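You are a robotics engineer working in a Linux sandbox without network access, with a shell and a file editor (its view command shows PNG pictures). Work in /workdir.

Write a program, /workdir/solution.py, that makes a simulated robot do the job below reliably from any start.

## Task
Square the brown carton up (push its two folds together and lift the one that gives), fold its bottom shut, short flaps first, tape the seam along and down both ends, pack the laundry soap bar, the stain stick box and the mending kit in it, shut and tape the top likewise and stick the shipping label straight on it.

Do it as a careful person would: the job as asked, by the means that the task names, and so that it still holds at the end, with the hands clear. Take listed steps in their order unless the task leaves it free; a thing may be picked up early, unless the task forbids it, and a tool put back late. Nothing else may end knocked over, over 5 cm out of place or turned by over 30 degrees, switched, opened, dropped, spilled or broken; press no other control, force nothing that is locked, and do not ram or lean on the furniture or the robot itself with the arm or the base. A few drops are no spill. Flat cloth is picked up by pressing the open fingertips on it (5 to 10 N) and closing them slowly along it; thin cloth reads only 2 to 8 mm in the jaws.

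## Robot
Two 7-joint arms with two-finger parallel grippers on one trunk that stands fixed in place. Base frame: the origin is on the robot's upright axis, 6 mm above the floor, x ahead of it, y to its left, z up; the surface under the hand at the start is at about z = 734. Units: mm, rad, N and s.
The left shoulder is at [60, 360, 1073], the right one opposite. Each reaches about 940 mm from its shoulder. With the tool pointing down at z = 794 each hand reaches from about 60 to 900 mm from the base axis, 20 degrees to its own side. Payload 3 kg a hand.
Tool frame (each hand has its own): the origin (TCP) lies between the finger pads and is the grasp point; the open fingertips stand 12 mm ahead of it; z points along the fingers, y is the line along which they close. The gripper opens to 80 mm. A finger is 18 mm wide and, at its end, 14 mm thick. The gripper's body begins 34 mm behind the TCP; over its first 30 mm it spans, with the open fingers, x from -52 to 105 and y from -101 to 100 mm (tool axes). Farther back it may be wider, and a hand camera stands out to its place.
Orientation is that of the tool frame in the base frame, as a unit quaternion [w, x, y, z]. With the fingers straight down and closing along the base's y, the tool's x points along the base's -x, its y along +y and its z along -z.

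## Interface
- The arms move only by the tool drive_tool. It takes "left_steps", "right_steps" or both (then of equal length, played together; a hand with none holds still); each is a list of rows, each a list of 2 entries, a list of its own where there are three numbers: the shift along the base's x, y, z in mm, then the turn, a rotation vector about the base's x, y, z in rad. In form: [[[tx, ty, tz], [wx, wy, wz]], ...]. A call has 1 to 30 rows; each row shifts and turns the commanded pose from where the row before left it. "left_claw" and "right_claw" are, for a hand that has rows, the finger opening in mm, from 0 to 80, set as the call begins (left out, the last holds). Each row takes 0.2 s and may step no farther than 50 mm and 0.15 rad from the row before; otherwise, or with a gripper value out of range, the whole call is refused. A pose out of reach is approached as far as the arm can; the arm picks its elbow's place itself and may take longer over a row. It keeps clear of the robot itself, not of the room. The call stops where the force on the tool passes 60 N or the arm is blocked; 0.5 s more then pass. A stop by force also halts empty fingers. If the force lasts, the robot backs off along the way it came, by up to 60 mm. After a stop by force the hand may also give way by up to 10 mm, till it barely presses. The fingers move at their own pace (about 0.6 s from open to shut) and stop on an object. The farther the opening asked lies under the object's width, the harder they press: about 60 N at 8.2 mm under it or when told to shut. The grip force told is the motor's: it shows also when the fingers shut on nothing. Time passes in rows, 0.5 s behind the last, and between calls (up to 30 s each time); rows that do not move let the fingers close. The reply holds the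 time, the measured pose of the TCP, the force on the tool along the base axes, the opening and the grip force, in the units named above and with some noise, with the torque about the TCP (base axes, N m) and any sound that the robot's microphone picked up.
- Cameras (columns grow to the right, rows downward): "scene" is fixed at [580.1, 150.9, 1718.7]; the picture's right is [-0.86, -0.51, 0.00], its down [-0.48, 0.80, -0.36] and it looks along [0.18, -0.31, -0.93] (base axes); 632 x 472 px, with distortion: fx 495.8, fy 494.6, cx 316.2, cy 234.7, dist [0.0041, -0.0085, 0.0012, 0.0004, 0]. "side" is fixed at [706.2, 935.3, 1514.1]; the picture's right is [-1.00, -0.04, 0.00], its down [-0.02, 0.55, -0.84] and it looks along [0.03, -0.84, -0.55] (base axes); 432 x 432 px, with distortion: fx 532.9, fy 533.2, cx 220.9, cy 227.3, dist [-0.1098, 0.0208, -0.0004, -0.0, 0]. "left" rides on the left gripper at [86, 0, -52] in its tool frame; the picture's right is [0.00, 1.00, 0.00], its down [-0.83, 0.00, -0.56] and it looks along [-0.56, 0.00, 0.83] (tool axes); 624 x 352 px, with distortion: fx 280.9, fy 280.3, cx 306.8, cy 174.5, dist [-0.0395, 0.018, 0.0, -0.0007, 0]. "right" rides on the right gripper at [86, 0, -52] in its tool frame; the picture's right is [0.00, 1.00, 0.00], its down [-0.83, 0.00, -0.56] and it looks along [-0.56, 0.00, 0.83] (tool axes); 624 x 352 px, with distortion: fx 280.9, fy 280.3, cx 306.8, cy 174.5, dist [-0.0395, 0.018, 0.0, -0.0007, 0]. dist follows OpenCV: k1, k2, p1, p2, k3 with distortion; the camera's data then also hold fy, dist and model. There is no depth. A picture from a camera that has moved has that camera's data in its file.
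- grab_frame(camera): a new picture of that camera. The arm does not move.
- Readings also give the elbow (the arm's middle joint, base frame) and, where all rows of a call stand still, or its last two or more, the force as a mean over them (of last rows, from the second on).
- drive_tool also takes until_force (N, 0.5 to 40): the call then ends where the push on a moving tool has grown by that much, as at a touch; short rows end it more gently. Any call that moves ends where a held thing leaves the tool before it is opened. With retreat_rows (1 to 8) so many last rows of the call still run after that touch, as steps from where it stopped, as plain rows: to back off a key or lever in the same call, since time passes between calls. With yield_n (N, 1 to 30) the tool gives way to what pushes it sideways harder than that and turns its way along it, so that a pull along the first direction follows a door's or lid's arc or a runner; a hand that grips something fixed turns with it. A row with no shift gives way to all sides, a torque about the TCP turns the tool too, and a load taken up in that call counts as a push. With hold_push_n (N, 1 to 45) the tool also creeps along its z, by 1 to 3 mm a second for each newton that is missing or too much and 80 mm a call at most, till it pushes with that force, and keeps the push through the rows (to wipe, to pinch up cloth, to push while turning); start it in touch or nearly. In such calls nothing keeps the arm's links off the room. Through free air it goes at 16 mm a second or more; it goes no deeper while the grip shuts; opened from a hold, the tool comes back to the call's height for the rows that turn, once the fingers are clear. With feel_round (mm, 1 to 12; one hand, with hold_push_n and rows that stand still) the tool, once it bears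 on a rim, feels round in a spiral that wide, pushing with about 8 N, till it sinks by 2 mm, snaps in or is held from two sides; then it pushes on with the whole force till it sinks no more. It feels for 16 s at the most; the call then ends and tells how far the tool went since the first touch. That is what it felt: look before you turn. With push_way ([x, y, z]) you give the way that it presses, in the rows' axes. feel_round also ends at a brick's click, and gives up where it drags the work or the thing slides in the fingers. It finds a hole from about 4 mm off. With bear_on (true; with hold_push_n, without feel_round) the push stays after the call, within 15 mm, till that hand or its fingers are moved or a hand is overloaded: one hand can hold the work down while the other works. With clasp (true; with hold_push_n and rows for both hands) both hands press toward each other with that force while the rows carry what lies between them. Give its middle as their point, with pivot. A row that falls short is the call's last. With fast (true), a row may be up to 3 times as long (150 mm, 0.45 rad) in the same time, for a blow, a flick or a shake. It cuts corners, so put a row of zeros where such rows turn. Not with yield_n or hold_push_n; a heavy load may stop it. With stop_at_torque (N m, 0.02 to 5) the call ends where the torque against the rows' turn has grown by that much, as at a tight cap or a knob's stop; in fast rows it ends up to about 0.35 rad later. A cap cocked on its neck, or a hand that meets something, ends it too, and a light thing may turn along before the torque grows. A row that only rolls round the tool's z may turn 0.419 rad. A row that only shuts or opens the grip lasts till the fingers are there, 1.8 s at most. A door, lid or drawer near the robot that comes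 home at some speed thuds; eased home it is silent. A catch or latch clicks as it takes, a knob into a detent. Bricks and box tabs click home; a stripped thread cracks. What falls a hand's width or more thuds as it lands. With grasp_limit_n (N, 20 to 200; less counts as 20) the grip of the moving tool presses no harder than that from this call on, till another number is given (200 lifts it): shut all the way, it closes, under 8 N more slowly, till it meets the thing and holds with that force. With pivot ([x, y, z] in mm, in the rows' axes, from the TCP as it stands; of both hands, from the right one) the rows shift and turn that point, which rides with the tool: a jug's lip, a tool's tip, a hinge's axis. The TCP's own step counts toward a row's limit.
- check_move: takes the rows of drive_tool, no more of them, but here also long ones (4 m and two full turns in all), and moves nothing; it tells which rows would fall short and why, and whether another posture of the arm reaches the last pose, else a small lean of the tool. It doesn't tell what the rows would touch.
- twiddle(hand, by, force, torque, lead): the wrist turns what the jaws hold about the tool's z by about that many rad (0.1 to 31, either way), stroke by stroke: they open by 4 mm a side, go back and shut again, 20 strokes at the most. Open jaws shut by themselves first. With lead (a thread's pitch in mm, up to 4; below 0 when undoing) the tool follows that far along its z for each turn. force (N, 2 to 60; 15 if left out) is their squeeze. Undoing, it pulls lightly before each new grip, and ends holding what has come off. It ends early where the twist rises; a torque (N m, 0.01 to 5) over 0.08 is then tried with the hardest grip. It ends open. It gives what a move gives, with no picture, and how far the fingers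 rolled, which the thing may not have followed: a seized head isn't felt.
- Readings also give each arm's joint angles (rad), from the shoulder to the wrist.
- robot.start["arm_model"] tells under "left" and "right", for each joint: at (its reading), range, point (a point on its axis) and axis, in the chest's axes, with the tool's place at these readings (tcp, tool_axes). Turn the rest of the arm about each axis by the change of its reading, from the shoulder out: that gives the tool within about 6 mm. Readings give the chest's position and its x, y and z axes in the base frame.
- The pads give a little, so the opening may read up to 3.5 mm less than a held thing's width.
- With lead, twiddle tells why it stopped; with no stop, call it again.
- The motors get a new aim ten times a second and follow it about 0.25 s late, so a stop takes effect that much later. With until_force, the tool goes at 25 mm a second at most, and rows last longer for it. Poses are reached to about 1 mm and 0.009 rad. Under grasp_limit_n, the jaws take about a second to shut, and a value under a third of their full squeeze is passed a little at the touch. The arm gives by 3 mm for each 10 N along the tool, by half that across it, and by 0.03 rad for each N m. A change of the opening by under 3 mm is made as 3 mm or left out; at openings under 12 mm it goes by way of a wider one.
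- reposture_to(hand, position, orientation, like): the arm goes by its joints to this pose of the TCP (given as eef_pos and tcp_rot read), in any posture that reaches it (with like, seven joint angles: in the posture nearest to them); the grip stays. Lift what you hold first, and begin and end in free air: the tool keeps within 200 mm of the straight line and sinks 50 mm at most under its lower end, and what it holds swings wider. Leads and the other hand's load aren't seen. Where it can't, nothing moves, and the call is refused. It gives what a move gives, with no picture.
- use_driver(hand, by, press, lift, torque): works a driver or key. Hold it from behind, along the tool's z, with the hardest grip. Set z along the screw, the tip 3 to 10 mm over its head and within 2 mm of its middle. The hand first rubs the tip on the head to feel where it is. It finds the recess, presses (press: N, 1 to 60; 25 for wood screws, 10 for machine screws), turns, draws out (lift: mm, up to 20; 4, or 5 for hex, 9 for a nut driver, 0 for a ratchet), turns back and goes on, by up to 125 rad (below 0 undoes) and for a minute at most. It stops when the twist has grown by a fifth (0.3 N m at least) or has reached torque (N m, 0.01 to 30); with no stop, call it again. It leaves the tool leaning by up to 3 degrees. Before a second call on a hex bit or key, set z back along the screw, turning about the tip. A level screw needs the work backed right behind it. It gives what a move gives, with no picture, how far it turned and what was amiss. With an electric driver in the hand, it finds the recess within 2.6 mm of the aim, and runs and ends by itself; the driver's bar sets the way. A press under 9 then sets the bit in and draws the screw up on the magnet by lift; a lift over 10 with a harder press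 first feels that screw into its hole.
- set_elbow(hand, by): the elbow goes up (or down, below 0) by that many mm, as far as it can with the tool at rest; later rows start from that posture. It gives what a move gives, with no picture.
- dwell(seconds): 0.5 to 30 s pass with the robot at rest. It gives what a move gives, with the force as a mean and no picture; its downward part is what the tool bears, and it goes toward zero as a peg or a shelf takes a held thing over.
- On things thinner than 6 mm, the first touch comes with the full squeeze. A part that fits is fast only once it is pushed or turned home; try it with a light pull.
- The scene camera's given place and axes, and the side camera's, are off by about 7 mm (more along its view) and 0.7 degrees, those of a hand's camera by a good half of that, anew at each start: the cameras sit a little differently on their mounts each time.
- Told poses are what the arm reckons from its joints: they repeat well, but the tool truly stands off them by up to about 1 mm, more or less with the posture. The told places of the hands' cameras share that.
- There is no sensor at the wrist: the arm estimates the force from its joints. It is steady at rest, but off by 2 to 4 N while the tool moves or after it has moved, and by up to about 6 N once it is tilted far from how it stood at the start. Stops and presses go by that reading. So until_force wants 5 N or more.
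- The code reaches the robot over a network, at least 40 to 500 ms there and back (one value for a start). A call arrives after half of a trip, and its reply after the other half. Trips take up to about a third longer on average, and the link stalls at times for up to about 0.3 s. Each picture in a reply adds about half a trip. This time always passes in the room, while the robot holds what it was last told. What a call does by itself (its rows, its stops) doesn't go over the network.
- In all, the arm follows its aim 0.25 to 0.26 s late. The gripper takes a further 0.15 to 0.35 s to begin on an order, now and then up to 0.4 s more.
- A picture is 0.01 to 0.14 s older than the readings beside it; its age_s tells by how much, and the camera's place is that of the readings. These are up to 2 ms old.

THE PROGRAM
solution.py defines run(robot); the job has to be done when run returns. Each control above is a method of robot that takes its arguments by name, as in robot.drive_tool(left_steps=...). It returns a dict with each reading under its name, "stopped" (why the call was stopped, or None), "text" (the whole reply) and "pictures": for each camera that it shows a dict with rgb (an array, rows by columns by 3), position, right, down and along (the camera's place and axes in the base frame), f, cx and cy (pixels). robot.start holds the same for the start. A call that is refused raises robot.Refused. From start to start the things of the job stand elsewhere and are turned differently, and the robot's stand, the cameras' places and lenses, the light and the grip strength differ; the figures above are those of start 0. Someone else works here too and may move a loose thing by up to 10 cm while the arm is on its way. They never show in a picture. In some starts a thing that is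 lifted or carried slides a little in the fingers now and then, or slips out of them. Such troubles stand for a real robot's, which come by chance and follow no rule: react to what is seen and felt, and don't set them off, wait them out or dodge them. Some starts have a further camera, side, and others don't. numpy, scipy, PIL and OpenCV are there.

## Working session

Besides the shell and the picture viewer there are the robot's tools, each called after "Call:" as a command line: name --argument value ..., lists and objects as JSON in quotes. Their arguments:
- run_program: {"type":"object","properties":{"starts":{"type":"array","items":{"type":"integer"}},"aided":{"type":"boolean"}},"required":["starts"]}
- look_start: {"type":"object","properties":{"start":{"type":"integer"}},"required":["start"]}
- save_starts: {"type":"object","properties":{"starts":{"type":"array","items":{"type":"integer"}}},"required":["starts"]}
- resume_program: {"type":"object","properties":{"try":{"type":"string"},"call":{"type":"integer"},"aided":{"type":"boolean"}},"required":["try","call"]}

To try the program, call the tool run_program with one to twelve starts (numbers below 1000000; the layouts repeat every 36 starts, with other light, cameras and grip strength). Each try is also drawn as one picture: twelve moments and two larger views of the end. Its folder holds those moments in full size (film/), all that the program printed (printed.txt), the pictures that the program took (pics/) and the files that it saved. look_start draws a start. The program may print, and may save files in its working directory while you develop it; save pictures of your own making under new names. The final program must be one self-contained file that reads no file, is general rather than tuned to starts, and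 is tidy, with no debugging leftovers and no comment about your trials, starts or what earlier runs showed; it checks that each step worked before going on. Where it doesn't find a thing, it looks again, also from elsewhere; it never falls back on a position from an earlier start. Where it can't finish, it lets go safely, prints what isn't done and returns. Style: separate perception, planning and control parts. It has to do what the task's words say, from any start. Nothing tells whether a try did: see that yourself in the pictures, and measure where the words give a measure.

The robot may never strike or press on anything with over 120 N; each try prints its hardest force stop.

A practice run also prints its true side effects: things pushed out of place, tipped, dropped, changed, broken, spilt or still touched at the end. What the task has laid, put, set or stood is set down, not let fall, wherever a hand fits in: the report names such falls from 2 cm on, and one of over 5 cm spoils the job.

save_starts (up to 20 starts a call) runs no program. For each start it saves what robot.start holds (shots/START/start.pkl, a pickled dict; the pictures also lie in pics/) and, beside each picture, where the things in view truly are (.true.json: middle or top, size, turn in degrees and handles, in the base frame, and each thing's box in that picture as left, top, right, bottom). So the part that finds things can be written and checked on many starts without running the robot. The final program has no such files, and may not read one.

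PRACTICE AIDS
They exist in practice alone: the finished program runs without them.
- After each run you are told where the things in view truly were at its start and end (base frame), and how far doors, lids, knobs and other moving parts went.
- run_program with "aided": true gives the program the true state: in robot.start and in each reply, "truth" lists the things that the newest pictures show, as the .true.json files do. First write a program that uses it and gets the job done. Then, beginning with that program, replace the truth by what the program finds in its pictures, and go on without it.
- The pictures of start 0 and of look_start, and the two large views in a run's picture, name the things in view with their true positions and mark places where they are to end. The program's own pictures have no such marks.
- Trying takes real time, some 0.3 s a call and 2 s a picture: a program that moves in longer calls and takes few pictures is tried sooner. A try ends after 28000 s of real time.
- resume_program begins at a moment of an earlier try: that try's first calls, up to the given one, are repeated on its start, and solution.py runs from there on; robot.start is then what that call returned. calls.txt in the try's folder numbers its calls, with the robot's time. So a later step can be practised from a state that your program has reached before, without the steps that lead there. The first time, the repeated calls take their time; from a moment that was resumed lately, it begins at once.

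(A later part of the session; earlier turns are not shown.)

```bash
cd /workdir && cat src/40_job.py
```

```text
# ----------------------------------------------------------------------------
# The job
# ----------------------------------------------------------------------------

def needed(plan, what):
    if plan is None:
        raise Failure(f"no way was found to {what}")
    return plan


def both(frame, pose_of, stations):
    return {hand: [frame @ pose_of(hand, station) for station in stations] for hand in HANDS}


class Job:
    def __init__(self, robot):
        self.scene = Scene()
        self.planner = Planner(robot.start, self.scene)
        self.arms = Arms(robot, self.planner)
        self.eyes = Eyes(robot, self.arms)
        self.gun_home = None
        self.packer = None
        self.inside = None

    @property
    def carton(self):
        return self.scene.poses[CARTON]

    def steps(self):
        return [("find the things", self.eyes.survey),
                ("square the carton up", self.square_up),
                ("stand it bottom up", self.stand_up),
                ("fold the bottom's short flaps", lambda: self.fold_short_flaps(OPEN_HEIGHT)),
                ("fold the bottom's long flaps", lambda: self.fold_long_flaps(OPEN_HEIGHT)),
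                ("tape the bottom", lambda: self.tape(OPEN_HEIGHT)),
                ("turn the carton over", self.turn_over),
                ("pack the goods", self.pack),
                ("fold the top's short flaps", lambda: self.fold_short_flaps(SHUT_HEIGHT)),
                ("fold the top's long flaps", lambda: self.fold_long_flaps(SHUT_HEIGHT)),
                ("tape the top", lambda: self.tape(SHUT_HEIGHT)),
                ("stick the label on", self.stick_label),
                ("put the tape gun back", self.return_gun)]

    # Sliding things along the table

    def drag(self, name, plan):
        """Presses on a thing and draws it to the place that the plan has chosen."""
        goal, (stroke,) = needed(plan, f"shift the {name}")
        arms, hand, start = self.arms, stroke.hand, stroke.poses[0]
        arms.travel(stroke, above=40)
        arms.go(hand, start + 3 * Z, step=8, rest=2)
        if arms.press(hand, {CARTON: 6, GUN: 12}.get(name, 4), 14):
            arms.go(hand, stroke.poses[-1] + (arms.aim[hand].p - start.p), step=10, twist=.06)
            self.scene.poses[name] = goal
        arms.shift([hand], 60 * Z, step=20)

    def lay_flat(self, name):
        """Lays a thing that has fallen on its usual face again."""
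        for _ in range(10):
            upright = self.scene.poses[name].R[2, 2]
            if upright > .5:
                return
            if upright > -.5 and (plan := self.planner.toppling(name)):
                stroke, = plan.strokes
                self.arms.travel(stroke, above=70)
                self.arms.go(stroke.hand, *stroke.poses, stroke.poses[-1] + 70 * Z, step=12)
            elif upright < -.5 and (plan := self.planner.gun_flipping()):
                self.flip_gun(plan)
            else:
                self.drag(name, self.planner.dragging_gun() if name == GUN else None)
            self.eyes.seek(name)
        raise Failure(f"the {name} could not be laid flat")

    def make_room(self):
        """Shifts the flat carton, and what else is in the way, till the hands fit beside its folds."""
        for _ in range(5):
            plan = self.planner.squaring([0 * X])
            if plan:
                return plan
            in_the_way, plan = self.planner.making_room()
            for name in in_the_way:
                if name == GUN:
                    self.move_gun(needed(self.planner.gun_aside(plan.strokes), "lay the tape gun aside").option)
                else:
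                    self.drag(name, self.planner.dragging_aside(name, plan.strokes))
                    self.eyes.seek(name)
            if not in_the_way:
                self.drag(CARTON, self.planner.dragging_carton(plan.option[0]))
            self.look_over_flat_carton()
        raise Failure("no room could be made beside the carton's folds")

    def look_over_flat_carton(self):
        views = [view for hand, y in zip(HANDS, (130, -270))
                 for view in self.eyes.look(self.carton(0, y, 0), {hand: (0, -25 * SIDE[hand])}, 66, 360)]
        self.eyes.update(views, CARTON, GUN, *GOODS)

    # Squaring

    def square_up(self):
        for _ in range(5):
            plan = self.make_room()
            self.arms.travel(*plan.strokes[1:3], above=110)
            if not self.eyes.update([self.eyes.snap(hand) for hand in HANDS], CARTON, GUN, *GOODS):
                self.open_out(*plan.option[1:])
                return self.set_creases(plan.option[1])
        raise Failure("the things round the carton do not stay put")

    def open_out(self, x, slide):
        """Pushes the folds together and lifts the right one till the walls stand upright."""
        def folds(angles, off=0.):
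            return both(self.carton, lambda hand, angle: raising(x, angle, slide, off)[hand], angles)

        self.arms.move({hand: [way[0] + 12 * Z] for hand, way in folds([2], 16).items()}, step=12)
        self.arms.move(folds([2], 16), step=4)
        self.arms.move(folds([2]), step=3)
        angles = np.linspace(4, 80, 30)
        for _ in range(3):
            with contextlib.suppress(Stopped):
                self.arms.move(folds(angles))
                return self.scene.set_carton(self.carton @ Pose(-Y * slide), Planner.TUBE)
            angles = angles[[pose.p[2] > self.arms.pose("right").p[2] - 6 for pose in folds(angles)["right"]]]
        raise Failure("the carton does not open")

    def set_creases(self, x):
        """Racks the opened tube past square, one way or the other, until it rests square."""
        arms, angle = self.arms, 80
        for hold, tolerance in ((60, 2), (90, 2.5), (120, 4), (120, 6)):
            arms.go("right", self.carton @ racking(x, angle), step=3, twist=.04)
            if angle < 90:
                self.rack_over(x, angle, hold)
            else:
                arms.go("right", *[self.carton @ racking(x, a) for a in np.linspace(angle, 90 - (angle - 90) * (hold - 90) / 30, 5)], step=8)
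                arms.shift(["right"], 24 * Z, step=3)
            arms.shift(["right"], 50 * Z, step=25)
            pose, angle = needed(fit_tube(self.eyes.round_carton(80), self.carton), "see the opened carton")
            self.scene.set_carton(pose, Planner.TUBE)
            if abs(angle - 90) < tolerance:
                return
            left, right = Stroke("left", [pose @ backing(x, angle, 14)], 36), Stroke("right", [pose @ racking(x, angle, 3, 6)])
            arms.travel(*([left, right] if angle < 90 else [right]), above=50)
            if angle < 90:
                arms.go("left", *left.poses, pose @ backing(x, angle, 2), step=6)
            arms.go("right", *right.poses, step=10)
        raise Failure("the carton does not stay square")

    def rack_over(self, x, angle, hold):
        arms, tube, angles = self.arms, self.carton, np.linspace(angle, 100, 9)
        arms.move({"left": [tube @ backing(x, a) for a in angles], "right": [tube @ racking(x, a) for a in angles]}, step=8)
        arms.go("left", *[arms.aim["left"] + tube.R @ away for away in (vec(0, 55, 110), vec(0, 165, 170))], step=25)
        arms.go("right", *[tube @ racking(x, a) for a in range(105, 136, 5)], step=10)
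        arms.wait(hold)
        arms.go("right", *[tube @ racking(x, a, 6, 0) for a in range(130, 79, -5)], step=10)

    # Turning the carton

    def tumble(self, plan, size):
        """Clasps the carton between the hands, gives it a quarter turn and sets it down."""
        goal, way, contact, roll = plan.option
        grip = Pose(contact, turn(Y * rad(roll)))
        resting = tumbling(self.carton, goal, size, way, 0)

        def clasp(middles, off):
            return {hand: [middle @ grip @ clasping(hand, size[1] / 2 + off) for middle in middles] for hand in HANDS}

        def squeeze():
            return (self.arms.force("left") - self.arms.force("right")) @ self.carton.R[:, 1] / 2

        self.arms.travel(*plan.strokes[1:3])
        self.arms.move(clasp(resting[:1], 6), step=6, rest=2)
        free = squeeze()
        for off in range(-5, -18, -2):
            self.arms.move(clasp(resting[:1], off), step=3, rest=2)
            if squeeze() - free > 6.5:
                break
        else:
            raise Failure("the hands do not get hold of the carton")
        self.arms.move(clasp(tumbling(self.carton, goal, size, way, 20), off), step=20, twist=.09)
        self.arms.move(clasp([resting[-1] + -1.5 * Z], off), step=3)
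        self.arms.move(clasp([resting[-1] + -1.5 * Z], 22), step=5)
        self.scene.set_carton(goal, size[::-1])

    def stand_up(self):
        self.tumble(needed(self.planner.standing_up(), "stand the carton up"), Planner.TUBE)
        self.scene.set_carton(self.carton @ flat(0, 0, 0, np.pi / 2), Planner.STANDING + FLAP * Z)
        self.eyes.measure_standing(OPEN_HEIGHT, (0, 0), (0, 0))

    def turn_over(self):
        plan = needed(self.planner.flipping(0), "turn the carton over")
        self.tumble(plan, Planner.STANDING)
        self.tumble(needed(self.planner.flipping(1, plan.option[1]), "turn the carton over"), Planner.STANDING[::-1])
        self.eyes.measure_standing(SHUT_HEIGHT, (0, 0), (0, 0))
        goal, self.packer = needed(self.planner.packing_place(), "reach into the carton").option
        self.swing_to(goal, SHUT_HEIGHT, (0, 0))

    def swing_to(self, goal, height, short_flaps=()):
        """Slides and turns the standing carton by a raised long flap, lifted a little lest the carton trip."""
        arms = self.arms
        for _ in range(4):
            stroke, = needed(self.planner.turning(goal, height), "turn the carton round").strokes
            hand, pinch = stroke.hand, stroke.poses[0].inverse() @ self.carton
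            arms.travel(stroke, above=55)
            arms.go(hand, stroke.poses[0], step=15)
            arms.jaws(hand, 0, limit=25)
            with contextlib.suppress(Slipped):
                arms.go(hand, *[pose + 5 * Z for pose in stroke.poses], stroke.poses[-1], step=18, twist=.1)
            arms.jaws(hand, 40)
            reached = arms.pose(hand) @ pinch
            arms.shift([hand], 60 * Z, step=25)
            self.scene.poses[CARTON] = flat(*reached.p[:2], goal.p[2], goal.yaw + wrap(reached.yaw - goal.yaw, np.pi))
            self.eyes.measure_standing(height, (0, 0), short_flaps)
            if rows_between(self.carton, goal, 25, .15) < 1:
                return
        raise Failure("the carton does not follow the hand")

    # Flaps

    def fold_short_flaps(self, height):
        """Bends each short flap far in, for as long as it takes to rest level."""
        arms, hands = self.arms, HANDS
        facing = {hand: self.planner.short_flap_facing(hand, self.carton) for hand in HANDS}

        def flaps(angles):
            return {hand: [self.carton @ on_short_flap(hand, facing[hand], height, angle) for angle in angles] for hand in hands}

        for bend, hold, least in ((155, 6, 88), (158, 10, 88), (162, 20, 87), (166, 40, 86)):
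            arms.travel(*[Stroke(hand, way) for hand, way in flaps((-22, 90, 160)).items()], above=60)
            arms.move(flaps([-22]), step=20)
            arms.move(flaps(np.linspace(-10, bend, 22)))
            arms.wait(hold)
            arms.move(flaps(range(140, 49, -15)))
            arms.shift(hands, 90 * Z, step=25)
            views = self.eyes.measure_standing(height, (0, 0))[1]
            hands = [hand for hand in hands if short_flap_angle(views, self.carton, height, SIDE[hand]) < least]
            if not hands:
                return
        raise Failure("the short flaps do not stay folded")

    def fold_long_flaps(self, height):
        def flaps(angles, radius=55):
            return both(self.carton, lambda hand, angle: on_long_flap(hand, height, angle, radius), angles)

        self.swing_to(needed(self.planner.taping_place(height), "tape the carton").option, height)
        self.arms.travel(*[Stroke(hand, way, 60) for hand, way in flaps((-28, 95), 65).items()])
        self.arms.move(flaps(range(-10, 31, 8), 62), rest=2)
        self.arms.move(flaps(np.linspace(38, 97, 9)), rest=2)
        self.arms.wait(15)
        self.arms.move(flaps(range(85, 9, -15)))
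        self.arms.shift(HANDS, 60 * Z, step=25)
        if min(self.eyes.measure_standing(height, (50, 50))[0].long_flaps) < 30:
            raise Failure("the long flaps do not stay folded")

    # Tape

    def free_gun(self):
        """Draws the gun into the open if it cannot be gripped where it lies; gives the plan of the grip."""
        for _ in range(4):
            self.lay_flat(GUN)
            if plan := self.planner.gun_grip():
                return plan
            self.drag(GUN, self.planner.dragging_gun())
            self.eyes.seek(GUN)
        raise Failure("the tape gun cannot be reached")

    def grip_gun(self):
        """Grips the gun by its handle; gives the hand's pose in the gun's frame."""
        for _ in range(5):
            plan = self.free_gun()
            self.arms.travel(plan.strokes[0])
            if self.eyes.update([self.eyes.snap("right")], GUN):
                self.gun_home = None
                continue
            grip = self.scene.poses[GUN] @ plan.option
            self.arms.go("right", grip + 45 * Z, grip, step=12)
            self.arms.jaws("right", 0)
            if 16 < self.arms.gap("right") < 28:
                self.gun_home = self.gun_home or self.scene.poses[GUN]
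                return plan.option
            self.arms.jaws("right", 56)
            self.arms.shift(["right"], 90 * Z, step=20)
        raise Failure("the tape gun could not be gripped")

    def put_gun(self, place, hold):
        """Lays the gun down; tells whether it was in the fingers till then."""
        with contextlib.suppress(Slipped):
            if self.arms.holds("right"):
                self.arms.set_down(Stroke("right", [place @ hold], 56, carried(GUN_BALLS, hold.inverse())), GUN)
                self.scene.poses[GUN] = place
                return True
        self.scene.poses[GUN] = flat(*self.arms.pose("right").p[:2], self.scene.table, place.yaw)
        return False

    def move_gun(self, place):
        hold = self.grip_gun()
        with contextlib.suppress(Slipped):
            self.arms.shift(["right"], 90 * Z, step=20)
        if not self.put_gun(place, hold):
            self.eyes.seek(GUN)
            self.free_gun()

    def flip_gun(self, plan):
        """Lifts the gun by its handle's end, so lightly that it swings down, and lays it on its other side."""
        arms, (raising_way, laying_way) = self.arms, gun_flip(self.scene.poses[GUN], *plan.option)
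        arms.travel(plan.strokes[1], above=70)
        if not arms.go("right", raising_way[0], step=5, until_force=10):
            arms.jaws("right", 0, limit=20)
            with contextlib.suppress(Slipped):
                arms.go("right", *raising_way, step=18)
                arms.travel(Stroke("right", laying_way, 22, HANGING_GUN_BALLS), without=[GUN], twist=.09, open_jaws=False)
                arms.go("right", *laying_way, step=12, twist=.06)
            arms.jaws("right", 56)
            self.scene.poses[GUN] = plan.option[0]
        arms.shift(["right"], 70 * Z, step=20)

    def tape(self, height):
        for _ in range(8):
            self.hold_flaps_shut(height)
            try:
                hold = self.grip_gun()
                with contextlib.suppress(Failure):
                    self.run_tape(height, hold)
                laid = self.put_gun(self.scene.poses[GUN] if height == OPEN_HEIGHT else self.gun_home, hold)
            finally:
                self.arms.shift(["left"], 90 * Z, step=15)
                self.scene.set_carton(self.carton, (2 * HALF_LONG, 2 * HALF_WIDE, height + 60))
            if not laid:
                self.eyes.seek(GUN)
                self.free_gun()
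            if self.eyes.taped(height):
                return
        raise Failure("the tape does not cover the seam and both ends")

    def return_gun(self):
        for _ in range(7):
            if rows_between(self.scene.poses[GUN], self.gun_home, 20, .2) < 1:
                return
            self.move_gun(self.gun_home)
        raise Failure("the tape gun is not back in its place")

    def hold_flaps_shut(self, height):
        arms, top = self.arms, self.carton + Z * height
        arms.travel(Stroke("left", [top @ straddling(0), top @ steadying("left", 0)]), above=95)
        arms.go("left", top @ straddling(10), step=10)
        arms.go("left", top @ straddling(-12), step=4, rest=2)
        self.scene.set_carton(self.carton, (2 * HALF_LONG, 2 * HALF_WIDE, height))

    def run_tape(self, height, hold):
        """Rolls the gun up the far end, along the seam and down the near end, feeling for each face, and cuts.

        Pressing on an end turns the handle between weak fingers, so the hand twists ahead till the tape is heard to take.
        """
        arms, top, gap = self.arms, self.carton + Z * height, self.arms.gap("right")

        def roll(stations, lift=0., twist=0., step=4):
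            arms.heard = ""
            way = [top @ (gun_at(*station) + lift * Z) @ twisted(hold, twist) for station in stations]
            arms.go("right", *way, step=step, twist=.05, rest=2)
            return arms.force("right")[2]

        def check_running():
            if "rip" not in arms.heard or "snap" in arms.heard:
                raise Failure("the tape did not run along the seam")

        def roll_on_end(stations, sense, lift=0.):
            for twist in TAPE_TWISTS:
                roll(stations[:1], lift, sense * twist)
                if "rip" in arms.heard:
                    return roll(stations, lift, sense * min(1.4 * twist + .5, twist + 5))
            raise Failure("the tape does not take")

        arms.shift(["right"], 90 * Z, step=20)
        arms.travel(self.planner.tape_stroke(self.carton, height, hold), without=[GUN], twist=.11, open_jaws=False)
        roll(TAPE_APPROACH, step=25)
        roll_on_end(TAPE_UP, -1)
        free, lift = roll(TAPE_OVER), 0
        for station in TAPE_ON:
            lift += np.clip(roll([station], lift) - free - 11, -12, 12) / 2.6
        check_running()
        arms.go("left", top @ straddling(15), top @ (straddling(40) + 80 * Y), top @ steadying("left", 25), step=20)
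        arms.go("left", top @ steadying("left", -9), step=5, rest=2)
        arms.raise_elbow("right")
        roll(TAPE_ALONG, lift, step=9)
        check_running()
        roll(TAPE_ROUND, lift)
        roll_on_end(TAPE_DOWN, 1, lift)
        twist = min(np.degrees((arms.gap("right") - gap) / 20), 12)
        for station in TAPE_CUT:
            roll([station], lift, twist)
            if "snap" in arms.heard:
                break
        roll(TAPE_LEAVE[:1], lift)
        roll(TAPE_LEAVE[1:], step=25)

    # Packing

    def pack(self):
        waiting = list(GOODS)
        for _ in range(25):
            for name in waiting:
                self.lay_flat(name)
            names = waiting[:-1] or waiting
            plans = {name: self.planner.good_grip(self.packer, name) for name in names}
            name = next((name for name in names if plans[name]), None)
            if name is None:
                self.drag(names[0], self.planner.dragging_free(self.packer, names[0]))
                self.eyes.seek(names[0])
            elif self.pack_good(name, plans[name], waiting):
                waiting.remove(name)
                del self.scene.poses[name]
                if waiting:
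                    self.gather([name for name in GOODS if name not in waiting])
            if not waiting:
                return
        raise Failure("not packed: " + ", ".join(waiting))

    def pack_good(self, name, plan, loose):
        """One attempt to bring a good into the carton; tells whether it then lies there."""
        arms, hand, (end, lean, play) = self.arms, self.packer, plan.option
        arms.travel(plan.strokes[0]._replace(gap=80))
        known = self.scene.poses[name]
        if self.eyes.update([self.eyes.snap(hand)], *loose):
            return False
        seen = self.scene.poses[name]
        pose, hold = flat(*seen.p, known.yaw + wrap(seen.yaw - known.yaw, np.pi) + end), holding_good(name, lean)
        load = carried(edge_balls(GOODS[name], 0), hold.inverse())
        way = [self.carton @ station for station in stowing(name, len(GOODS) - len(loose), hand)]
        stowed = False
        try:
            if not self.take_good(name, pose, pose @ hold, GOODS[name][1] + play):
                self.eyes.seek(name)
                return False
            arms.travel(Stroke(hand, way, GOODS[name][1], load), without=[name], twist=.11, open_jaws=False)
            if self.eyes.hangs_well(hand, name, arms.pose(hand) @ hold.inverse()):
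                stowed = self.stow(name, way)
        except (Slipped, Stopped):
            pass
        finally:
            with contextlib.suppress(Slipped):
                if arms.holds(hand):
                    arms.set_down(Stroke(hand, [pose @ hold], GOODS[name][1] + play, load), name)
        self.look_inside()
        if len(seen_in_carton(name, self.inside, self.carton)) or (stowed and name == SOAP):
            return True
        try:
            self.eyes.seek(name)
        except Missing:
            if stowed:
                return True
            raise
        return False

    def take_good(self, name, pose, grip, wide):
        """Grips a good, the boxes as lightly as the jaws allow, and lifts it; tells whether it is held."""
        arms, hand, width = self.arms, self.packer, GOODS[name][1]
        for kept in (.75, .75, 0):
            arms.go(hand, grip + 65 * Z, step=20, jaws={hand: wide})
            if name != SOAP:
                arms.open_in_step(hand, wide)
            arms.go(hand, grip + 24 * Z, step=20, rest=2, jaws={hand: wide})
            if arms.go(hand, grip, step=4, until_force=7) or not self.eyes.lies_between_fingers(hand, name, pose):
                break
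            if name == SOAP:
                arms.jaws(hand, width - 2.5)
            else:
                arms.grip_lightly(hand, width)
            least = max(kept * arms.squeeze(hand), .6)
            arms.go(hand, grip + 12 * Z, step=3, rest=5)
            if arms.squeeze(hand) >= least:
                arms.go(hand, grip + 45 * Z, step=10)
                return True
            arms.go(hand, grip + Z, step=4)
            arms.jaws(hand, wide)
        arms.go(hand, grip + 45 * Z, step=10)
        return False

    def stow(self, name, way):
        """Lets a good go in the carton; tells whether it was held all the way."""
        arms, hand = self.arms, self.packer
        try:
            with contextlib.suppress(Slipped):
                arms.go(hand, *way[:-1], step=10, rest=1)
                arms.go(hand, way[-1], step=3, until_force=7)
            held = arms.holds(hand)
            arms.jaws(hand, GOODS[name][1] + 7)
            return held
        finally:
            arms.go(hand, *[pose for pose in way[-2:1:-1] if pose.p[2] > arms.aim[hand].p[2]], way[2] + 60 * Z, step=12)

    def gather(self, packed):
        """Draws the goods toward the carton's middle till the short flaps can swing past them.

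        A closing finger draws a good along, while the hand's body at the end wall keeps the carton from following.
        """
        arms, hand = self.arms, self.packer
        for _ in range(4):
            edge = max((x for name in packed for x, _, _ in seen_in_carton(name, self.inside, self.carton)), key=abs, default=0)
            if abs(edge) <= 52:
                return
            way, gap = gathering(edge)
            way = [self.carton @ pose for pose in way]
            arms.travel(Stroke(hand, way, gap))
            arms.go(hand, *way, step=12, rest=2)
            if arms.press(hand, 4, 14):
                arms.jaws(hand, 13)
            arms.go(hand, arms.aim[hand] + 15 * Z, *way[-2::-1], step=12)
            self.look_inside()

    def look_inside(self):
        self.inside = needed(self.eyes.look(self.carton.p, {self.packer: (0, 30, -30)}, 84, 340) or None, "look into the carton")[0]

    # Label

    def stick_label(self):
        swing, slip = self.take_label()
        root = label_root(swing)
        self.lay_label([self.planner.label_spot() @ pose @ root @ (root @ slip).inverse() for pose in laying(swing)])
        self.smooth_label(self.eyes.laid_label() or self.planner.label_spot())
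        label = self.eyes.laid_label()
        if label is None or abs(wrap(label.yaw - self.carton.yaw, np.pi)) > rad(6):
            raise Failure("the label is not seen lying straight on the carton")

    def take_label(self):
        """Peels the label off and brings it over the carton; gives the hand's swing and the label's slip in it."""
        arms, spot = self.arms, self.planner.label_spot()
        for _ in range(4):
            self.eyes.seek(LABEL)
            swing, (stroke,) = needed(self.planner.labelling(), "take the label")
            peel = [self.scene.poses[LABEL] @ pose for pose in peeling(swing)]
            arms.travel(stroke)
            arms.go("left", *peel[1:3], step=8)
            arms.jaws("left", 0, limit=25)
            with contextlib.suppress(Slipped):
                arms.go("left", *peel[3:], step=5)
                arms.travel(Stroke("left", [spot @ pose for pose in laying(swing)], 0, LABEL_BALLS), twist=.1, open_jaws=False)
                for azimuths in ((110, 90, 70), (70, 50)):
                    slip = held_label(arms.pose("left") @ label_root(swing), self.eyes.look(spot.p + 50 * Z, {"right": azimuths}, 60, 280))
                    if slip:
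                        return swing, slip
        raise Failure("the label could not be taken")

    def lay_label(self, way):
        """Lays the label, and holds the carton while the finger comes off the label's glue."""
        arms = self.arms
        arms.go("left", *way, step=4, rest=2)
        holding = self.planner.steadying_beside(arms.obstacles(["right"], [CARTON]))
        if holding:
            with contextlib.suppress(FellShort):
                arms.travel(*holding.strokes)
                arms.shift(["right"], -48 * Z, step=6, rest=2)
        arms.jaws("left", 14)
        arms.shift(["left"], -25 * way[-1].R[:, 2], step=4)
        arms.shift(["left"], self.carton.R @ vec(-25, 0, 20), step=5)
        arms.shift(HANDS, 50 * Z, step=15)

    def smooth_label(self, label):
        arms, (stroke,) = self.arms, needed(self.planner.smoothing(label), "press the label down").strokes
        arms.travel(stroke, above=45)
        for pose in stroke.poses:
            arms.go(stroke.hand, pose + 25 * Z, step=20)
            arms.go(stroke.hand, pose + -5 * Z, step=6, rest=3)
            arms.go(stroke.hand, pose + 25 * Z, step=20)

    def withdraw(self):
        """Lowers and lets go whatever is still held, and takes the hands clear."""
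        arms = self.arms
        busy = [hand for hand in HANDS if hand not in arms.idle()]
        with contextlib.suppress(Failure, arms.robot.Refused):
            if busy:
                arms.shift(busy, -400 * Z, step=5, until_force=8)
                for hand in busy:
                    arms.jaws(hand, min(arms.gap(hand) + 30, 80))
        with contextlib.suppress(Failure, arms.robot.Refused):
            arms.park()


def run(robot):
    job = Job(robot)
    steps = job.steps()
    for done, (_, step) in enumerate(steps):
        try:
            step()
        except (Failure, robot.Refused) as trouble:
            print(f"Stopped: {trouble}. Not done: " + "; ".join(name for name, _ in steps[done:]) + ".")
            break
    job.withdraw()
```

```bash
cd /workdir && cat src/30_control.py
```

```text
# ----------------------------------------------------------------------------
# Control: moving the arms, and pointing their cameras
# ----------------------------------------------------------------------------

class Stopped(Failure):
    """A move was stopped by force."""


class FellShort(Failure):
    """A hand did not get to its goal."""


class Missing(Failure):
    """A thing was not found on the table."""


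class Slipped(Failure):
    """A held thing left the fingers."""


def along(way, part):
    place = part * (len(way) - 1)
    k = min(int(place), len(way) - 2)
    return way[k].toward(way[k + 1], place - k)


def rows_between(start, goal, step, twist):
    return max(np.linalg.norm(goal.p - start.p) / step, np.linalg.norm(rotvec(goal.R @ start.R.T)) / twist)


class Arms:
    """Drives the hands through poses and keeps the latest readings."""

    STIFFNESS = 3.

    def __init__(self, robot, planner):
        self.robot, self.planner, self.scene = robot, planner, planner.scene
        self.reading = robot.start
        self.aim = {hand: self.pose(hand) for hand in HANDS}
        self.heard = ""

    def pose(self, hand):
        w, x, y, z = self.reading[hand + "_tcp_rot"]
        return Pose(self.reading[hand + "_eef_pos"], Rotation.from_quat((x, y, z, w)).as_matrix())

    def force(self, hand):
        return vec(*self.reading[hand + "_force"])

    def joints(self, hand):
        return vec(*self.reading[hand + "_joint angles"])

    def gap(self, hand):
        return self.reading[hand + "_finger_gap"]

    def squeeze(self, hand):
        """The grip's force; a small one is read several times, as it is hardly above the noise."""
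        forces = [self.reading[hand + "_grasp_force"]]
        while np.mean(forces) < 3 and len(forces) < 7:
            self.wait(.5)
            forces.append(self.reading[hand + "_grasp_force"])
        return np.mean(forces)

    def holds(self, hand):
        return 10 < self.gap(hand) < 70 and self.squeeze(hand) > .45

    def idle(self):
        """The hands that neither hold nor press anything."""
        return [hand for hand in HANDS
                if self.gap(hand) > 3 and self.reading[hand + "_grasp_force"] < 3 and np.linalg.norm(self.force(hand)) < 9]

    def _note(self, reading):
        self.reading = reading
        self.heard += " ".join(line for line in reading["text"].splitlines() if line.startswith("heard"))

    def _on_aim(self, hand):
        return rows_between(self.pose(hand), self.aim[hand], 7 + .7 * np.linalg.norm(self.force(hand)), .12) < 1

    def move(self, ways, step=45., twist=.14, rest=0, jaws=None, **options):
        """Takes the hands together through their poses; tells whether until_force ended the move."""
        passed = {hand: [self.pose(hand) if "until_force" in options else self.aim[hand]] for hand in ways}
        for goals in zip(*ways.values()):
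            count = max(rows_between(passed[hand][-1], goal, step, twist) for hand, goal in zip(ways, goals))
            parts = np.linspace(0, 1, max(int(np.ceil(count - 1e-3)), 1) + 1)[1:]
            for hand, goal in zip(ways, goals):
                passed[hand] += [passed[hand][-1].toward(goal, part) for part in parts]
        rows = {hand: [[(b.p - a.p).tolist(), rotvec(b.R @ a.R.T).tolist()] for a, b in zip(poses, poses[1:])]
                + [[[0, 0, 0], [0, 0, 0]]] * rest for hand, poses in passed.items()}
        options.update({hand + "_claw": float(gap) for hand, gap in (jaws or {}).items()})
        for first in range(0, max(map(len, rows.values())), 30):
            self._note(self.robot.drive_tool(**{hand + "_steps": rows[hand][first:first + 30] for hand in ways}, **options))
            self.aim.update({hand: poses[:first + 31][-1] for hand, poses in passed.items()})
            reason = self.reading["stopped"]
            if reason:
                self.aim.update({hand: self.pose(hand) for hand in HANDS})
                if "left the tool" in reason:
                    raise Slipped(reason)
                if "until_force" not in options:
                    raise Stopped(reason)
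                return True
            short = dict(re.findall(r"(left|right) hand out of reach.*?row (\d+)", self.reading["text"]))
            if short:
                row = first + min(map(int, short.values()))
                goals = {hand: poses[:row + 1][-1] for hand, poses in passed.items()}
                self.aim.update(goals, **{hand: self.pose(hand) for hand in short})
                if any(rows_between(self.aim[hand], goal, 20, .15) > 1 for hand, goal in goals.items()):
                    raise FellShort("a hand fell short of its goal")
                left = {hand: poses[row + 1:] for hand, poses in passed.items()}
                return all(left.values()) and self.move(left, step, twist, rest, **options)
            self.aim.update({hand: self.pose(hand) for hand in ways if not self._on_aim(hand)})
        return False

    def go(self, hand, *poses, **options):
        return self.move({hand: poses}, **options)

    def shift(self, hands, by, **options):
        return self.move({hand: [self.aim[hand] + by] for hand in hands}, **options)

    def jaws(self, hand, gap, limit=200):
        self.go(hand, self.aim[hand], jaws={hand: gap}, rest=2, grasp_limit_n=limit)

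    def _exact_gap(self, hand):
        """Short moves of the jaws are whole millimetres, so how they are rounded tells the gap finely."""
        gap = self.gap(hand)
        for move, doubt in ((5, .18), (-5, .09), (5, .045), (-5, .02)):
            self.jaws(hand, gap + move - .5)
            moved = round(self.gap(hand) - gap)
            gap += moved + (-doubt if moved == move else doubt)
        return gap

    def open_in_step(self, hand, wide):
        """Long moves of the jaws end anywhere: repeats them till the gap lies just over a whole millimetre."""
        for _ in range(40):
            if abs(wrap(self.gap(hand) - .22, 1)) < .28 and abs(wrap(self._exact_gap(hand) - .22, 1)) < .095:
                return
            for opening in (76, 14, wide):
                self.jaws(hand, opening)

    def grip_lightly(self, hand, width):
        """Centres a box between the jaws and closes them by less than the millimetre that brings the full squeeze."""
        for play in (2.6, 1.6, .6, .6):
            self.jaws(hand, width + play)
            askew = play == 1.6 and self.squeeze(hand) > 1
            self.jaws(hand, width + 7)
            if askew:
                return
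        self.jaws(hand, width + wrap(self._exact_gap(hand) - .56, 1))

    def raise_elbow(self, hand):
        """Brings an elbow that has swung aside back up, where it leaves the wrist its range."""
        if abs(self.joints(hand)[2]) > .9:
            with contextlib.suppress(self.robot.Refused):
                self._note(self.robot.set_elbow(hand=hand, by=200))

    def wait(self, seconds):
        for _ in range(int(np.ceil(seconds / 30))):
            self._note(self.robot.dwell(seconds=max(seconds / np.ceil(seconds / 30), .5)))

    def press(self, hand, force, reach):
        """Goes down in small steps, from just above a thing, until it bears that force."""
        free, start = self.force(hand)[2], self.aim[hand].p[2]
        while self.force(hand)[2] - free < force:
            if start - self.aim[hand].p[2] >= reach:
                return False
            self.shift([hand], -Z * max((force + free - self.force(hand)[2]) / self.STIFFNESS, .7), rest=2)
        return True

    def _reposture(self, hand, pose, joints):
        x, y, z, w = Rotation.from_matrix(pose.R).as_quat()
        with contextlib.suppress(self.robot.Refused):
            self._note(self.robot.reposture_to(hand=hand, position=pose.p.tolist(), orientation=[w, x, y, z], like=joints.tolist()))
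            self.aim[hand] = self.pose(hand)

    def obstacles(self, moving, without=()):
        """The things on the table and the hands that stand still."""
        shapes = (((-55, -101, -260), (60, 101, -37)), ((0, -20, -90), (114, 20, -50)), ((-9, -55, -40), (9, 55, 12)))
        return self.scene.obstacles(*without) + [Box(self.aim[hand], *shape) for hand in HANDS if hand not in moving for shape in shapes]

    def _cross(self, strokes, without, twist, jaws):
        """Follows the planned routes, and then takes the planned postures where there is room to."""
        obstacles = self.obstacles(strokes, without)
        routes = {hand: self.planner.route(stroke, self.aim[hand], self.joints(hand), obstacles) for hand, stroke in strokes.items()}
        count = max(sum(rows_between(a, b, 42, .93 * twist) for a, b in zip(way, way[1:])) for way, _ in routes.values())
        parts = np.linspace(0, 1, int(count) + 2)
        self.move({hand: [along(way, part) for part in parts] for hand, (way, _) in routes.items()}, 49, 1.06 * twist, jaws=jaws)
        for hand, (way, wanted) in routes.items():
            joints = self.joints(hand)
            if np.abs(joints - wanted).max() > .5 and self.planner.can_swing(strokes[hand], joints, wanted, self.obstacles([hand], without)):
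                self._reposture(hand, way[-1], wanted)

    def travel(self, *strokes, above=0., without=(), twist=.14, open_jaws=True):
        """Takes hands through free air to the start of their strokes, or that far above it; an idle hand makes way."""
        strokes = {stroke.hand: stroke._replace(poses=[stroke.poses[0] + Z * above, *stroke.poses]) for stroke in strokes}
        for hand in self.idle():
            if np.linalg.norm(self.aim[hand].p - self.parking(hand).poses[0].p) > 30:
                strokes.setdefault(hand, self.parking(hand))
        try:
            self._cross(strokes, without, twist, {hand: stroke.gap for hand, stroke in strokes.items() if open_jaws})
        except FellShort:
            for hand, stroke in strokes.items():
                self._cross({hand: stroke._replace(poses=self.parking(hand).poses)}, without, twist, {})
            for hand, stroke in strokes.items():
                self._cross({hand: stroke}, without, twist, {})
        goals = {hand: stroke.poses[:1] for hand, stroke in strokes.items()}
        self.move(goals, 30, rest=2)
        astray = {hand: self.pose(hand) for hand in goals if rows_between(self.pose(hand), self.aim[hand], 2, .02) > 1}
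        if astray:
            self.aim.update(astray)
            self.move(goals, rest=1)

    def set_down(self, stroke, name):
        """Puts the held thing down at the stroke's pose and opens the jaws to the stroke's gap."""
        self.travel(stroke, above=50, without=[name], twist=.11, open_jaws=False)
        self.go(stroke.hand, stroke.poses[0] + 14 * Z, step=12, rest=1)
        self.go(stroke.hand, stroke.poses[0] + -1 * Z, step=3, until_force=14)
        self.jaws(stroke.hand, stroke.gap)
        self.shift([stroke.hand], 90 * Z, step=25)

    def parking(self, hand):
        return Stroke(hand, [Pose((380, {"left": 460, "right": -600}[hand], self.scene.table + 330), DOWN)])

    def park(self):
        self.travel(*map(self.parking, HANDS))


class Eyes:
    """Keeps the scene up to date from the hands' cameras."""

    def __init__(self, robot, arms):
        self.robot, self.arms, self.planner, self.scene = robot, arms, arms.planner, arms.scene
        self.mounts = {hand: np.zeros(6) for hand in HANDS}
        self.chromas = {hand: [] for hand in HANDS}
        self.doubted = Pose(0 * X)

    def snap(self, hand):
        picture = self.robot.grab_frame(camera=hand)["pictures"][hand]
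        chroma, chromas = table_chroma(picture["rgb"]), self.chromas[hand]
        if chroma is not None and len(chromas) < len(SURVEY):
            chromas.append(chroma)
        return View(picture, self.mounts[hand], self.arms.gap(hand), np.mean(chromas or [TABLE_CHROMA], 0))

    def look(self, target, azimuths, pitch, distance):
        """Views of the target; azimuths names the hands, each with its ways of looking, best first."""
        obstacles = self.arms.obstacles([*azimuths, *self.arms.idle()])
        strokes = [self.planner.viewpoint(hand, target, ways, pitch, distance, obstacles) for hand, ways in azimuths.items()]
        strokes = [stroke for stroke in strokes if stroke]
        if strokes:
            self.arms.travel(*strokes)
        return [self.snap(stroke.hand) for stroke in strokes]

    def survey(self):
        """Finds the table and the things on it, and learns how the cameras sit on their mounts."""
        scene, views = self.scene, []
        for x, spread, yaw, tilt in SURVEY:
            rotations = {hand: turn(-Z * SIDE[hand] * rad(yaw)) @ turn(Y * rad(tilt)) @ DOWN for hand in HANDS}
            middle = scene.poses[CARTON].p[1] - 70 if CARTON in scene.poses else -150
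            self.arms.travel(*[Stroke(hand, [Pose((x, middle + SIDE[hand] * spread, scene.table + 300), rotations[hand])]) for hand in HANDS])
            views += map(self.snap, HANDS)
            if CARTON not in scene.poses:
                scene.poses.update((CARTON, pose) for pose in (find_flat_carton([view], scene.table) for view in views[-2:]) if pose)
        if CARTON not in scene.poses:
            raise Failure("the carton was not found")
        self._take_stock(views, 12)
        scene.table = self._touch_table(views)
        self._take_stock(views, .3)
        for name in (GUN, LABEL, *GOODS):
            if name not in scene.poses:
                self.seek(name)

    def _take_stock(self, views, height_doubt):
        scene = self.scene
        scene.poses[CARTON] = calibrate(views, list(self.mounts.values()), scene.poses[CARTON], scene.table, height_doubt)
        scene.table = scene.poses[CARTON].p[2]
        scene.top = find_table_top(views, scene.table)
        if scene.top is None:
            raise Failure("the table was not found")
        for name in (BOARD, GUN, LABEL, *GOODS):
            found = find_board(views, scene.table) if name == BOARD else find(name, views, scene.table, scene.in_the_open)
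            if found:
                scene.poses[name] = found

    def _touch_table(self, views):
        plan = self.planner.table_touch(lambda points: ground_map(views, "table", points).min() > .6)
        if plan is None:
            raise Failure("no bare spot of the table is in reach")
        hand = plan.strokes[0].hand
        self.arms.travel(plan.strokes[0], above=35)
        self.arms.shift([hand], -22 * Z, step=6, rest=1)
        if not self.arms.shift([hand], -35 * Z, step=2.5, until_force=6):
            raise Failure("the table was not felt")
        height = self.arms.pose(hand).p[2] - FINGERTIP
        self.arms.shift([hand], 60 * Z, step=20)
        return height

    def update(self, views, *names):
        """Takes the things' places from the views; tells whether any has moved."""
        moved = False
        for name in names:
            known = self.scene.poses[name]
            if in_sight(name, known, views):
                found = track(name, known, views) or find(name, views, self.scene.table, self.scene.in_the_open)
                if found:
                    self.scene.poses[name] = found
                else:
                    self.seek(name)
                moved |= not found or np.linalg.norm(found.p - known.p) > 7 or abs(wrap(found.yaw - known.yaw, np.pi)) > .12
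        return moved

    def lies_between_fingers(self, hand, name, pose):
        """Whether a good still lies at that pose; a doubt that the view from above has since refuted is not raised again."""
        seen, fill = close_up(name, pose, self.snap(hand), lifted=False)
        if (fill > .3 and rows_between(seen, pose, 8, .1) < 1) or rows_between(self.doubted, pose, 3, .03) < 1:
            return True
        self.doubted = pose
        return False

    def hangs_well(self, hand, name, pose):
        seen, fill = close_up(name, pose, self.snap(hand), lifted=True)
        return fill < .5 or rows_between(seen, pose, 22, .5) < 1

    def seek(self, name):
        """Looks for a thing from one place after another; one that may have fallen is then looked at from more sides."""
        scene, hand = self.scene, "right" if name in (GUN, CARTON) else "left"
        middle = scene.poses[name].p if name in scene.poses else scene.poses[CARTON].p + Y * SIDE[hand] * 300
        level = scene.table + (70 if name == GUN else 10)
        for shift, azimuth, pitch, distance in SEARCH:
            views = self.look(vec(*middle[:2] + shift, level), {hand: (azimuth, azimuth / 2, 0)}, pitch, distance)
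            found = (find_fallen if name in FALLEN else find)(name, views, scene.table, scene.in_the_open)
            if found and name in FALLEN:
                target = views[0].on_level(views[0].project(found(PARTS[name][0].corners)).mean(0), level)
                for side in (1, -1):
                    views += self.look(target, {hand: side * vec(60, 40, 80, 20)}, 56, 350)
                found = find_fallen(name, views, scene.table, scene.in_the_open)
            if found:
                scene.poses[name] = found
                return
        raise Missing(f"the {name} was not found")

    def round_carton(self, height):
        """A view of the carton from each hand's side."""
        return self.look(self.scene.poses[CARTON].p + Z * height, {"left": (-50, -35, -65), "right": (50, 35, 65)}, 48, 430)

    def measure_standing(self, height, long_flaps=(), short_flaps=()):
        """Updates the standing carton's place from new views; the flaps' angles are as expected."""
        for _ in range(2):
            views = self.round_carton(height / 2 + 30)
            found = fit_standing(views, self.scene.poses[CARTON], height, long_flaps, short_flaps)
            if found:
                top = height + FLAP * cos(min(found.long_flaps, default=90))
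                self.scene.set_carton(found.pose, (2 * HALF_LONG, 2 * HALF_WIDE, top))
                return found, views
        raise Failure("the carton does not stand as it should")

    def laid_label(self):
        return laid_label(self.measure_standing(SHUT_HEIGHT)[1], self.scene.poses[CARTON])

    def taped(self, height):
        """Whether tape shows all along the seam and down both ends."""
        views = self.measure_standing(height)[1]
        carton = self.scene.poses[CARTON]
        for end in (-1, 1):
            azimuths = np.degrees(carton.yaw) + 90 * (1 + end) - end * vec(0, 20, 40)
            views += self.look(carton(end * HALF_LONG, 0, height - 25), {"right": azimuths}, 56, 210)
        return min(tape_cover(views, carton, height)) > .8
```

```bash
cd /workdir && N=70 W=170 ./lg 087_start31 | tail -70
```

```text
=== STEP 0 find the things call 0 real 0s cpu 0s
[1] 2s _cross |l 400,121,1040 F-0,-0,0 |r 400,-420,1040 F0,-1,-1
[2] 3s travel |l 400,120,1040 F-1,0,0 |r 400,-420,1040 F1,-0,-1
[3] snap<survey PIC left carto:528,-252,745/-76 bw=178 lw=2
[4] snap<survey PIC right carto:528,-252,745/-76 bw=178 lw=2
[5] 6s _cross |l 520,-83,1040 F-1,-0,-1 |r 520,-563,1040 F-1,0,-0
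[6] 7s travel |l 519,-82,1040 F0,-1,-1 |r 520,-563,1040 F-2,0,-1
[7] snap<survey PIC left carto:528,-252,745/-76 bw=178 lw=2
[8] snap<survey PIC right carto:528,-252,745/-76 bw=178 lw=2 rw=2
[9] 10s _cross |l 639,-112,1040 F-1,0,-1 |r 640,-533,1040 F0,0,-1
[10] 11s travel |l 639,-112,1040 F-1,-0,-1 |r 640,-533,1040 F-0,0,-1
[11] snap<survey PIC left carto:528,-252,745/-76 bw=178 lw=2 rw=2
[12] snap<survey PIC right carto:528,-252,745/-76 bw=178 lw=2 rw=2
     calibrate -> 527.3,-252.8,14.5 
     find tape gun -> 558.4,-685.4,-7.6 
     find shipping label -> 720.7,-14.2,-7.7 
     find stain stick box -> 527.9,28.1,130.8 
     find laundry soap bar -> 586.6,-69.4,-4.8 
     find mending kit -> 631.5,19.7,97.2 
[13] 20s _cross |l 381,460,1074 F-1,-0,-1 |r 407,-533,792 F-1,1,-0 g14.3
[14] 22s travel |l 380,460,1074 F-1,-0,-0 |r 407,-533,792 F-1,1,-0 g14.3
[15] 24s _touch_table |r 407,-533,769 F1,1,-0 g14.3
[16] 26s _touch_table |r 407,-533,756 F-1,-0,0 g14.3 stopped in row 8 (right hand): the force on the tool changed by as much as was asked; the commanded pose now lies on 
[17] 27s _touch_table |r 407,-532,816 F1,0,-0 g14.3
     _touch_table -> 744.10 
     calibrate -> 527.4,-252.8,14.4 
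     find tape gun -> 558.2,-685.5,-7.7 
     find shipping label -> 720.9,-14.4,-7.8 
     find stain stick box -> 528.2,28.2,130.9 
     find laundry soap bar -> 586.8,-69.5,-4.9 
     find mending kit -> 631.8,19.7,97.3 
=== STEP 1 square the carton up call 17 real 41s cpu 8s
     making_room -> ((tape gun) ([  0. -20.   0.] 0 100)) 5s
[18] 39s _cross |r 517,-696,863 F-0,0,-1 g55.6
[19] 41s travel |r 517,-698,863 F0,0,0 g55.6
[20] snap<grip_gun PIC right carto:528,-252,745/-76 bw=178 rw=2
     track tape gun -> 556.5,-684.6,-7.5 
[21] 43s grip_gun |r 515,-697,773 F-1,0,2 g55.6
[22] 45s jaws |r 515,-697,773 F-1,1,2 g22.0/57.0
[23] 46s move_gun |r 514,-697,863 F-0,1,-4 g22.0/56.8
[24] 48s _cross |r 477,-757,824 F-1,0,-4 g22.0/57.1
[25] 49s travel |r 476,-758,823 F-0,0,-4 g22.0/57.5
[26] 50s set_down |r 477,-757,786 F-1,1,-5 g22.0/57.4
[27] 52s set_down |r 476,-758,773 F0,1,-4 g22.0/57.0
[28] 54s jaws |r 476,-758,773 F-1,1,-0 g56.0
[29] 55s set_down |r 476,-758,862 F0,0,0 g56.0
[30] 60s _cross |l 424,-128,1006 F-2,1,-1 |r 380,-601,1075 F1,0,-0
[31] 61s travel |l 424,-127,1006 F-2,1,-1 |r 380,-601,1074 F1,0,-0
[32] snap<look PIC left carto:528,-252,745/-76 bw=178 lw=2 rw=2
[33] 66s _cross |l 381,459,1075 F-1,-0,-0 |r 524,-516,1007 F1,-1,-1
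[34] 68s travel |l 380,459,1074 F-2,-0,-0 |r 524,-515,1007 F1,-0,-1
[35] snap<look PIC right carto:528,-252,745/-76 bw=178 lw=2
     track carton -> 527.1,-253.0,14.4 
     track tape gun -> 519.0,-746.3,-8.1 
     track stain stick box -> 528.2,26.2,131.4 
     track laundry soap bar -> 586.7,-70.3,-4.3 
[36] 73s _cross |l 482,-125,868 F-1,1,-0 g36.0 |r 581,-509,884 F1,-0,1
[37] 74s travel |l 482,-124,868 F-1,1,-0 g36.0 |r 581,-509,884 F0,0,1
[38] snap<square_up PIC left carto:528,-252,745/-76 bw=178 lw=2
[39] snap<square_up PIC right carto:528,-252,745/-76 bw=178 lw=2
     track carton -> 527.2,-252.7,14.2 
     track laundry soap bar -> 586.5,-67.8,-4.8 
     track mending kit -> None 
     find mending kit -> None 
[40] 79s _cross |l 591,19,992 F1,-0,-1 |r 381,-601,1074 F-1,-1,-1
[41] 80s travel |l 590,19,993 F0,-0,-1 |r 381,-600,1074 F0,-2,-0
[42] snap<look PIC left carto:528,-252,745/-76 bw=178 lw=2
     find_fallen mending kit -> 632.0,18.5,96.9 
[43] 83s _cross |l 549,-52,993 F-2,0,0
[44] 84s travel |l 549,-53,993 F-2,1,1
```

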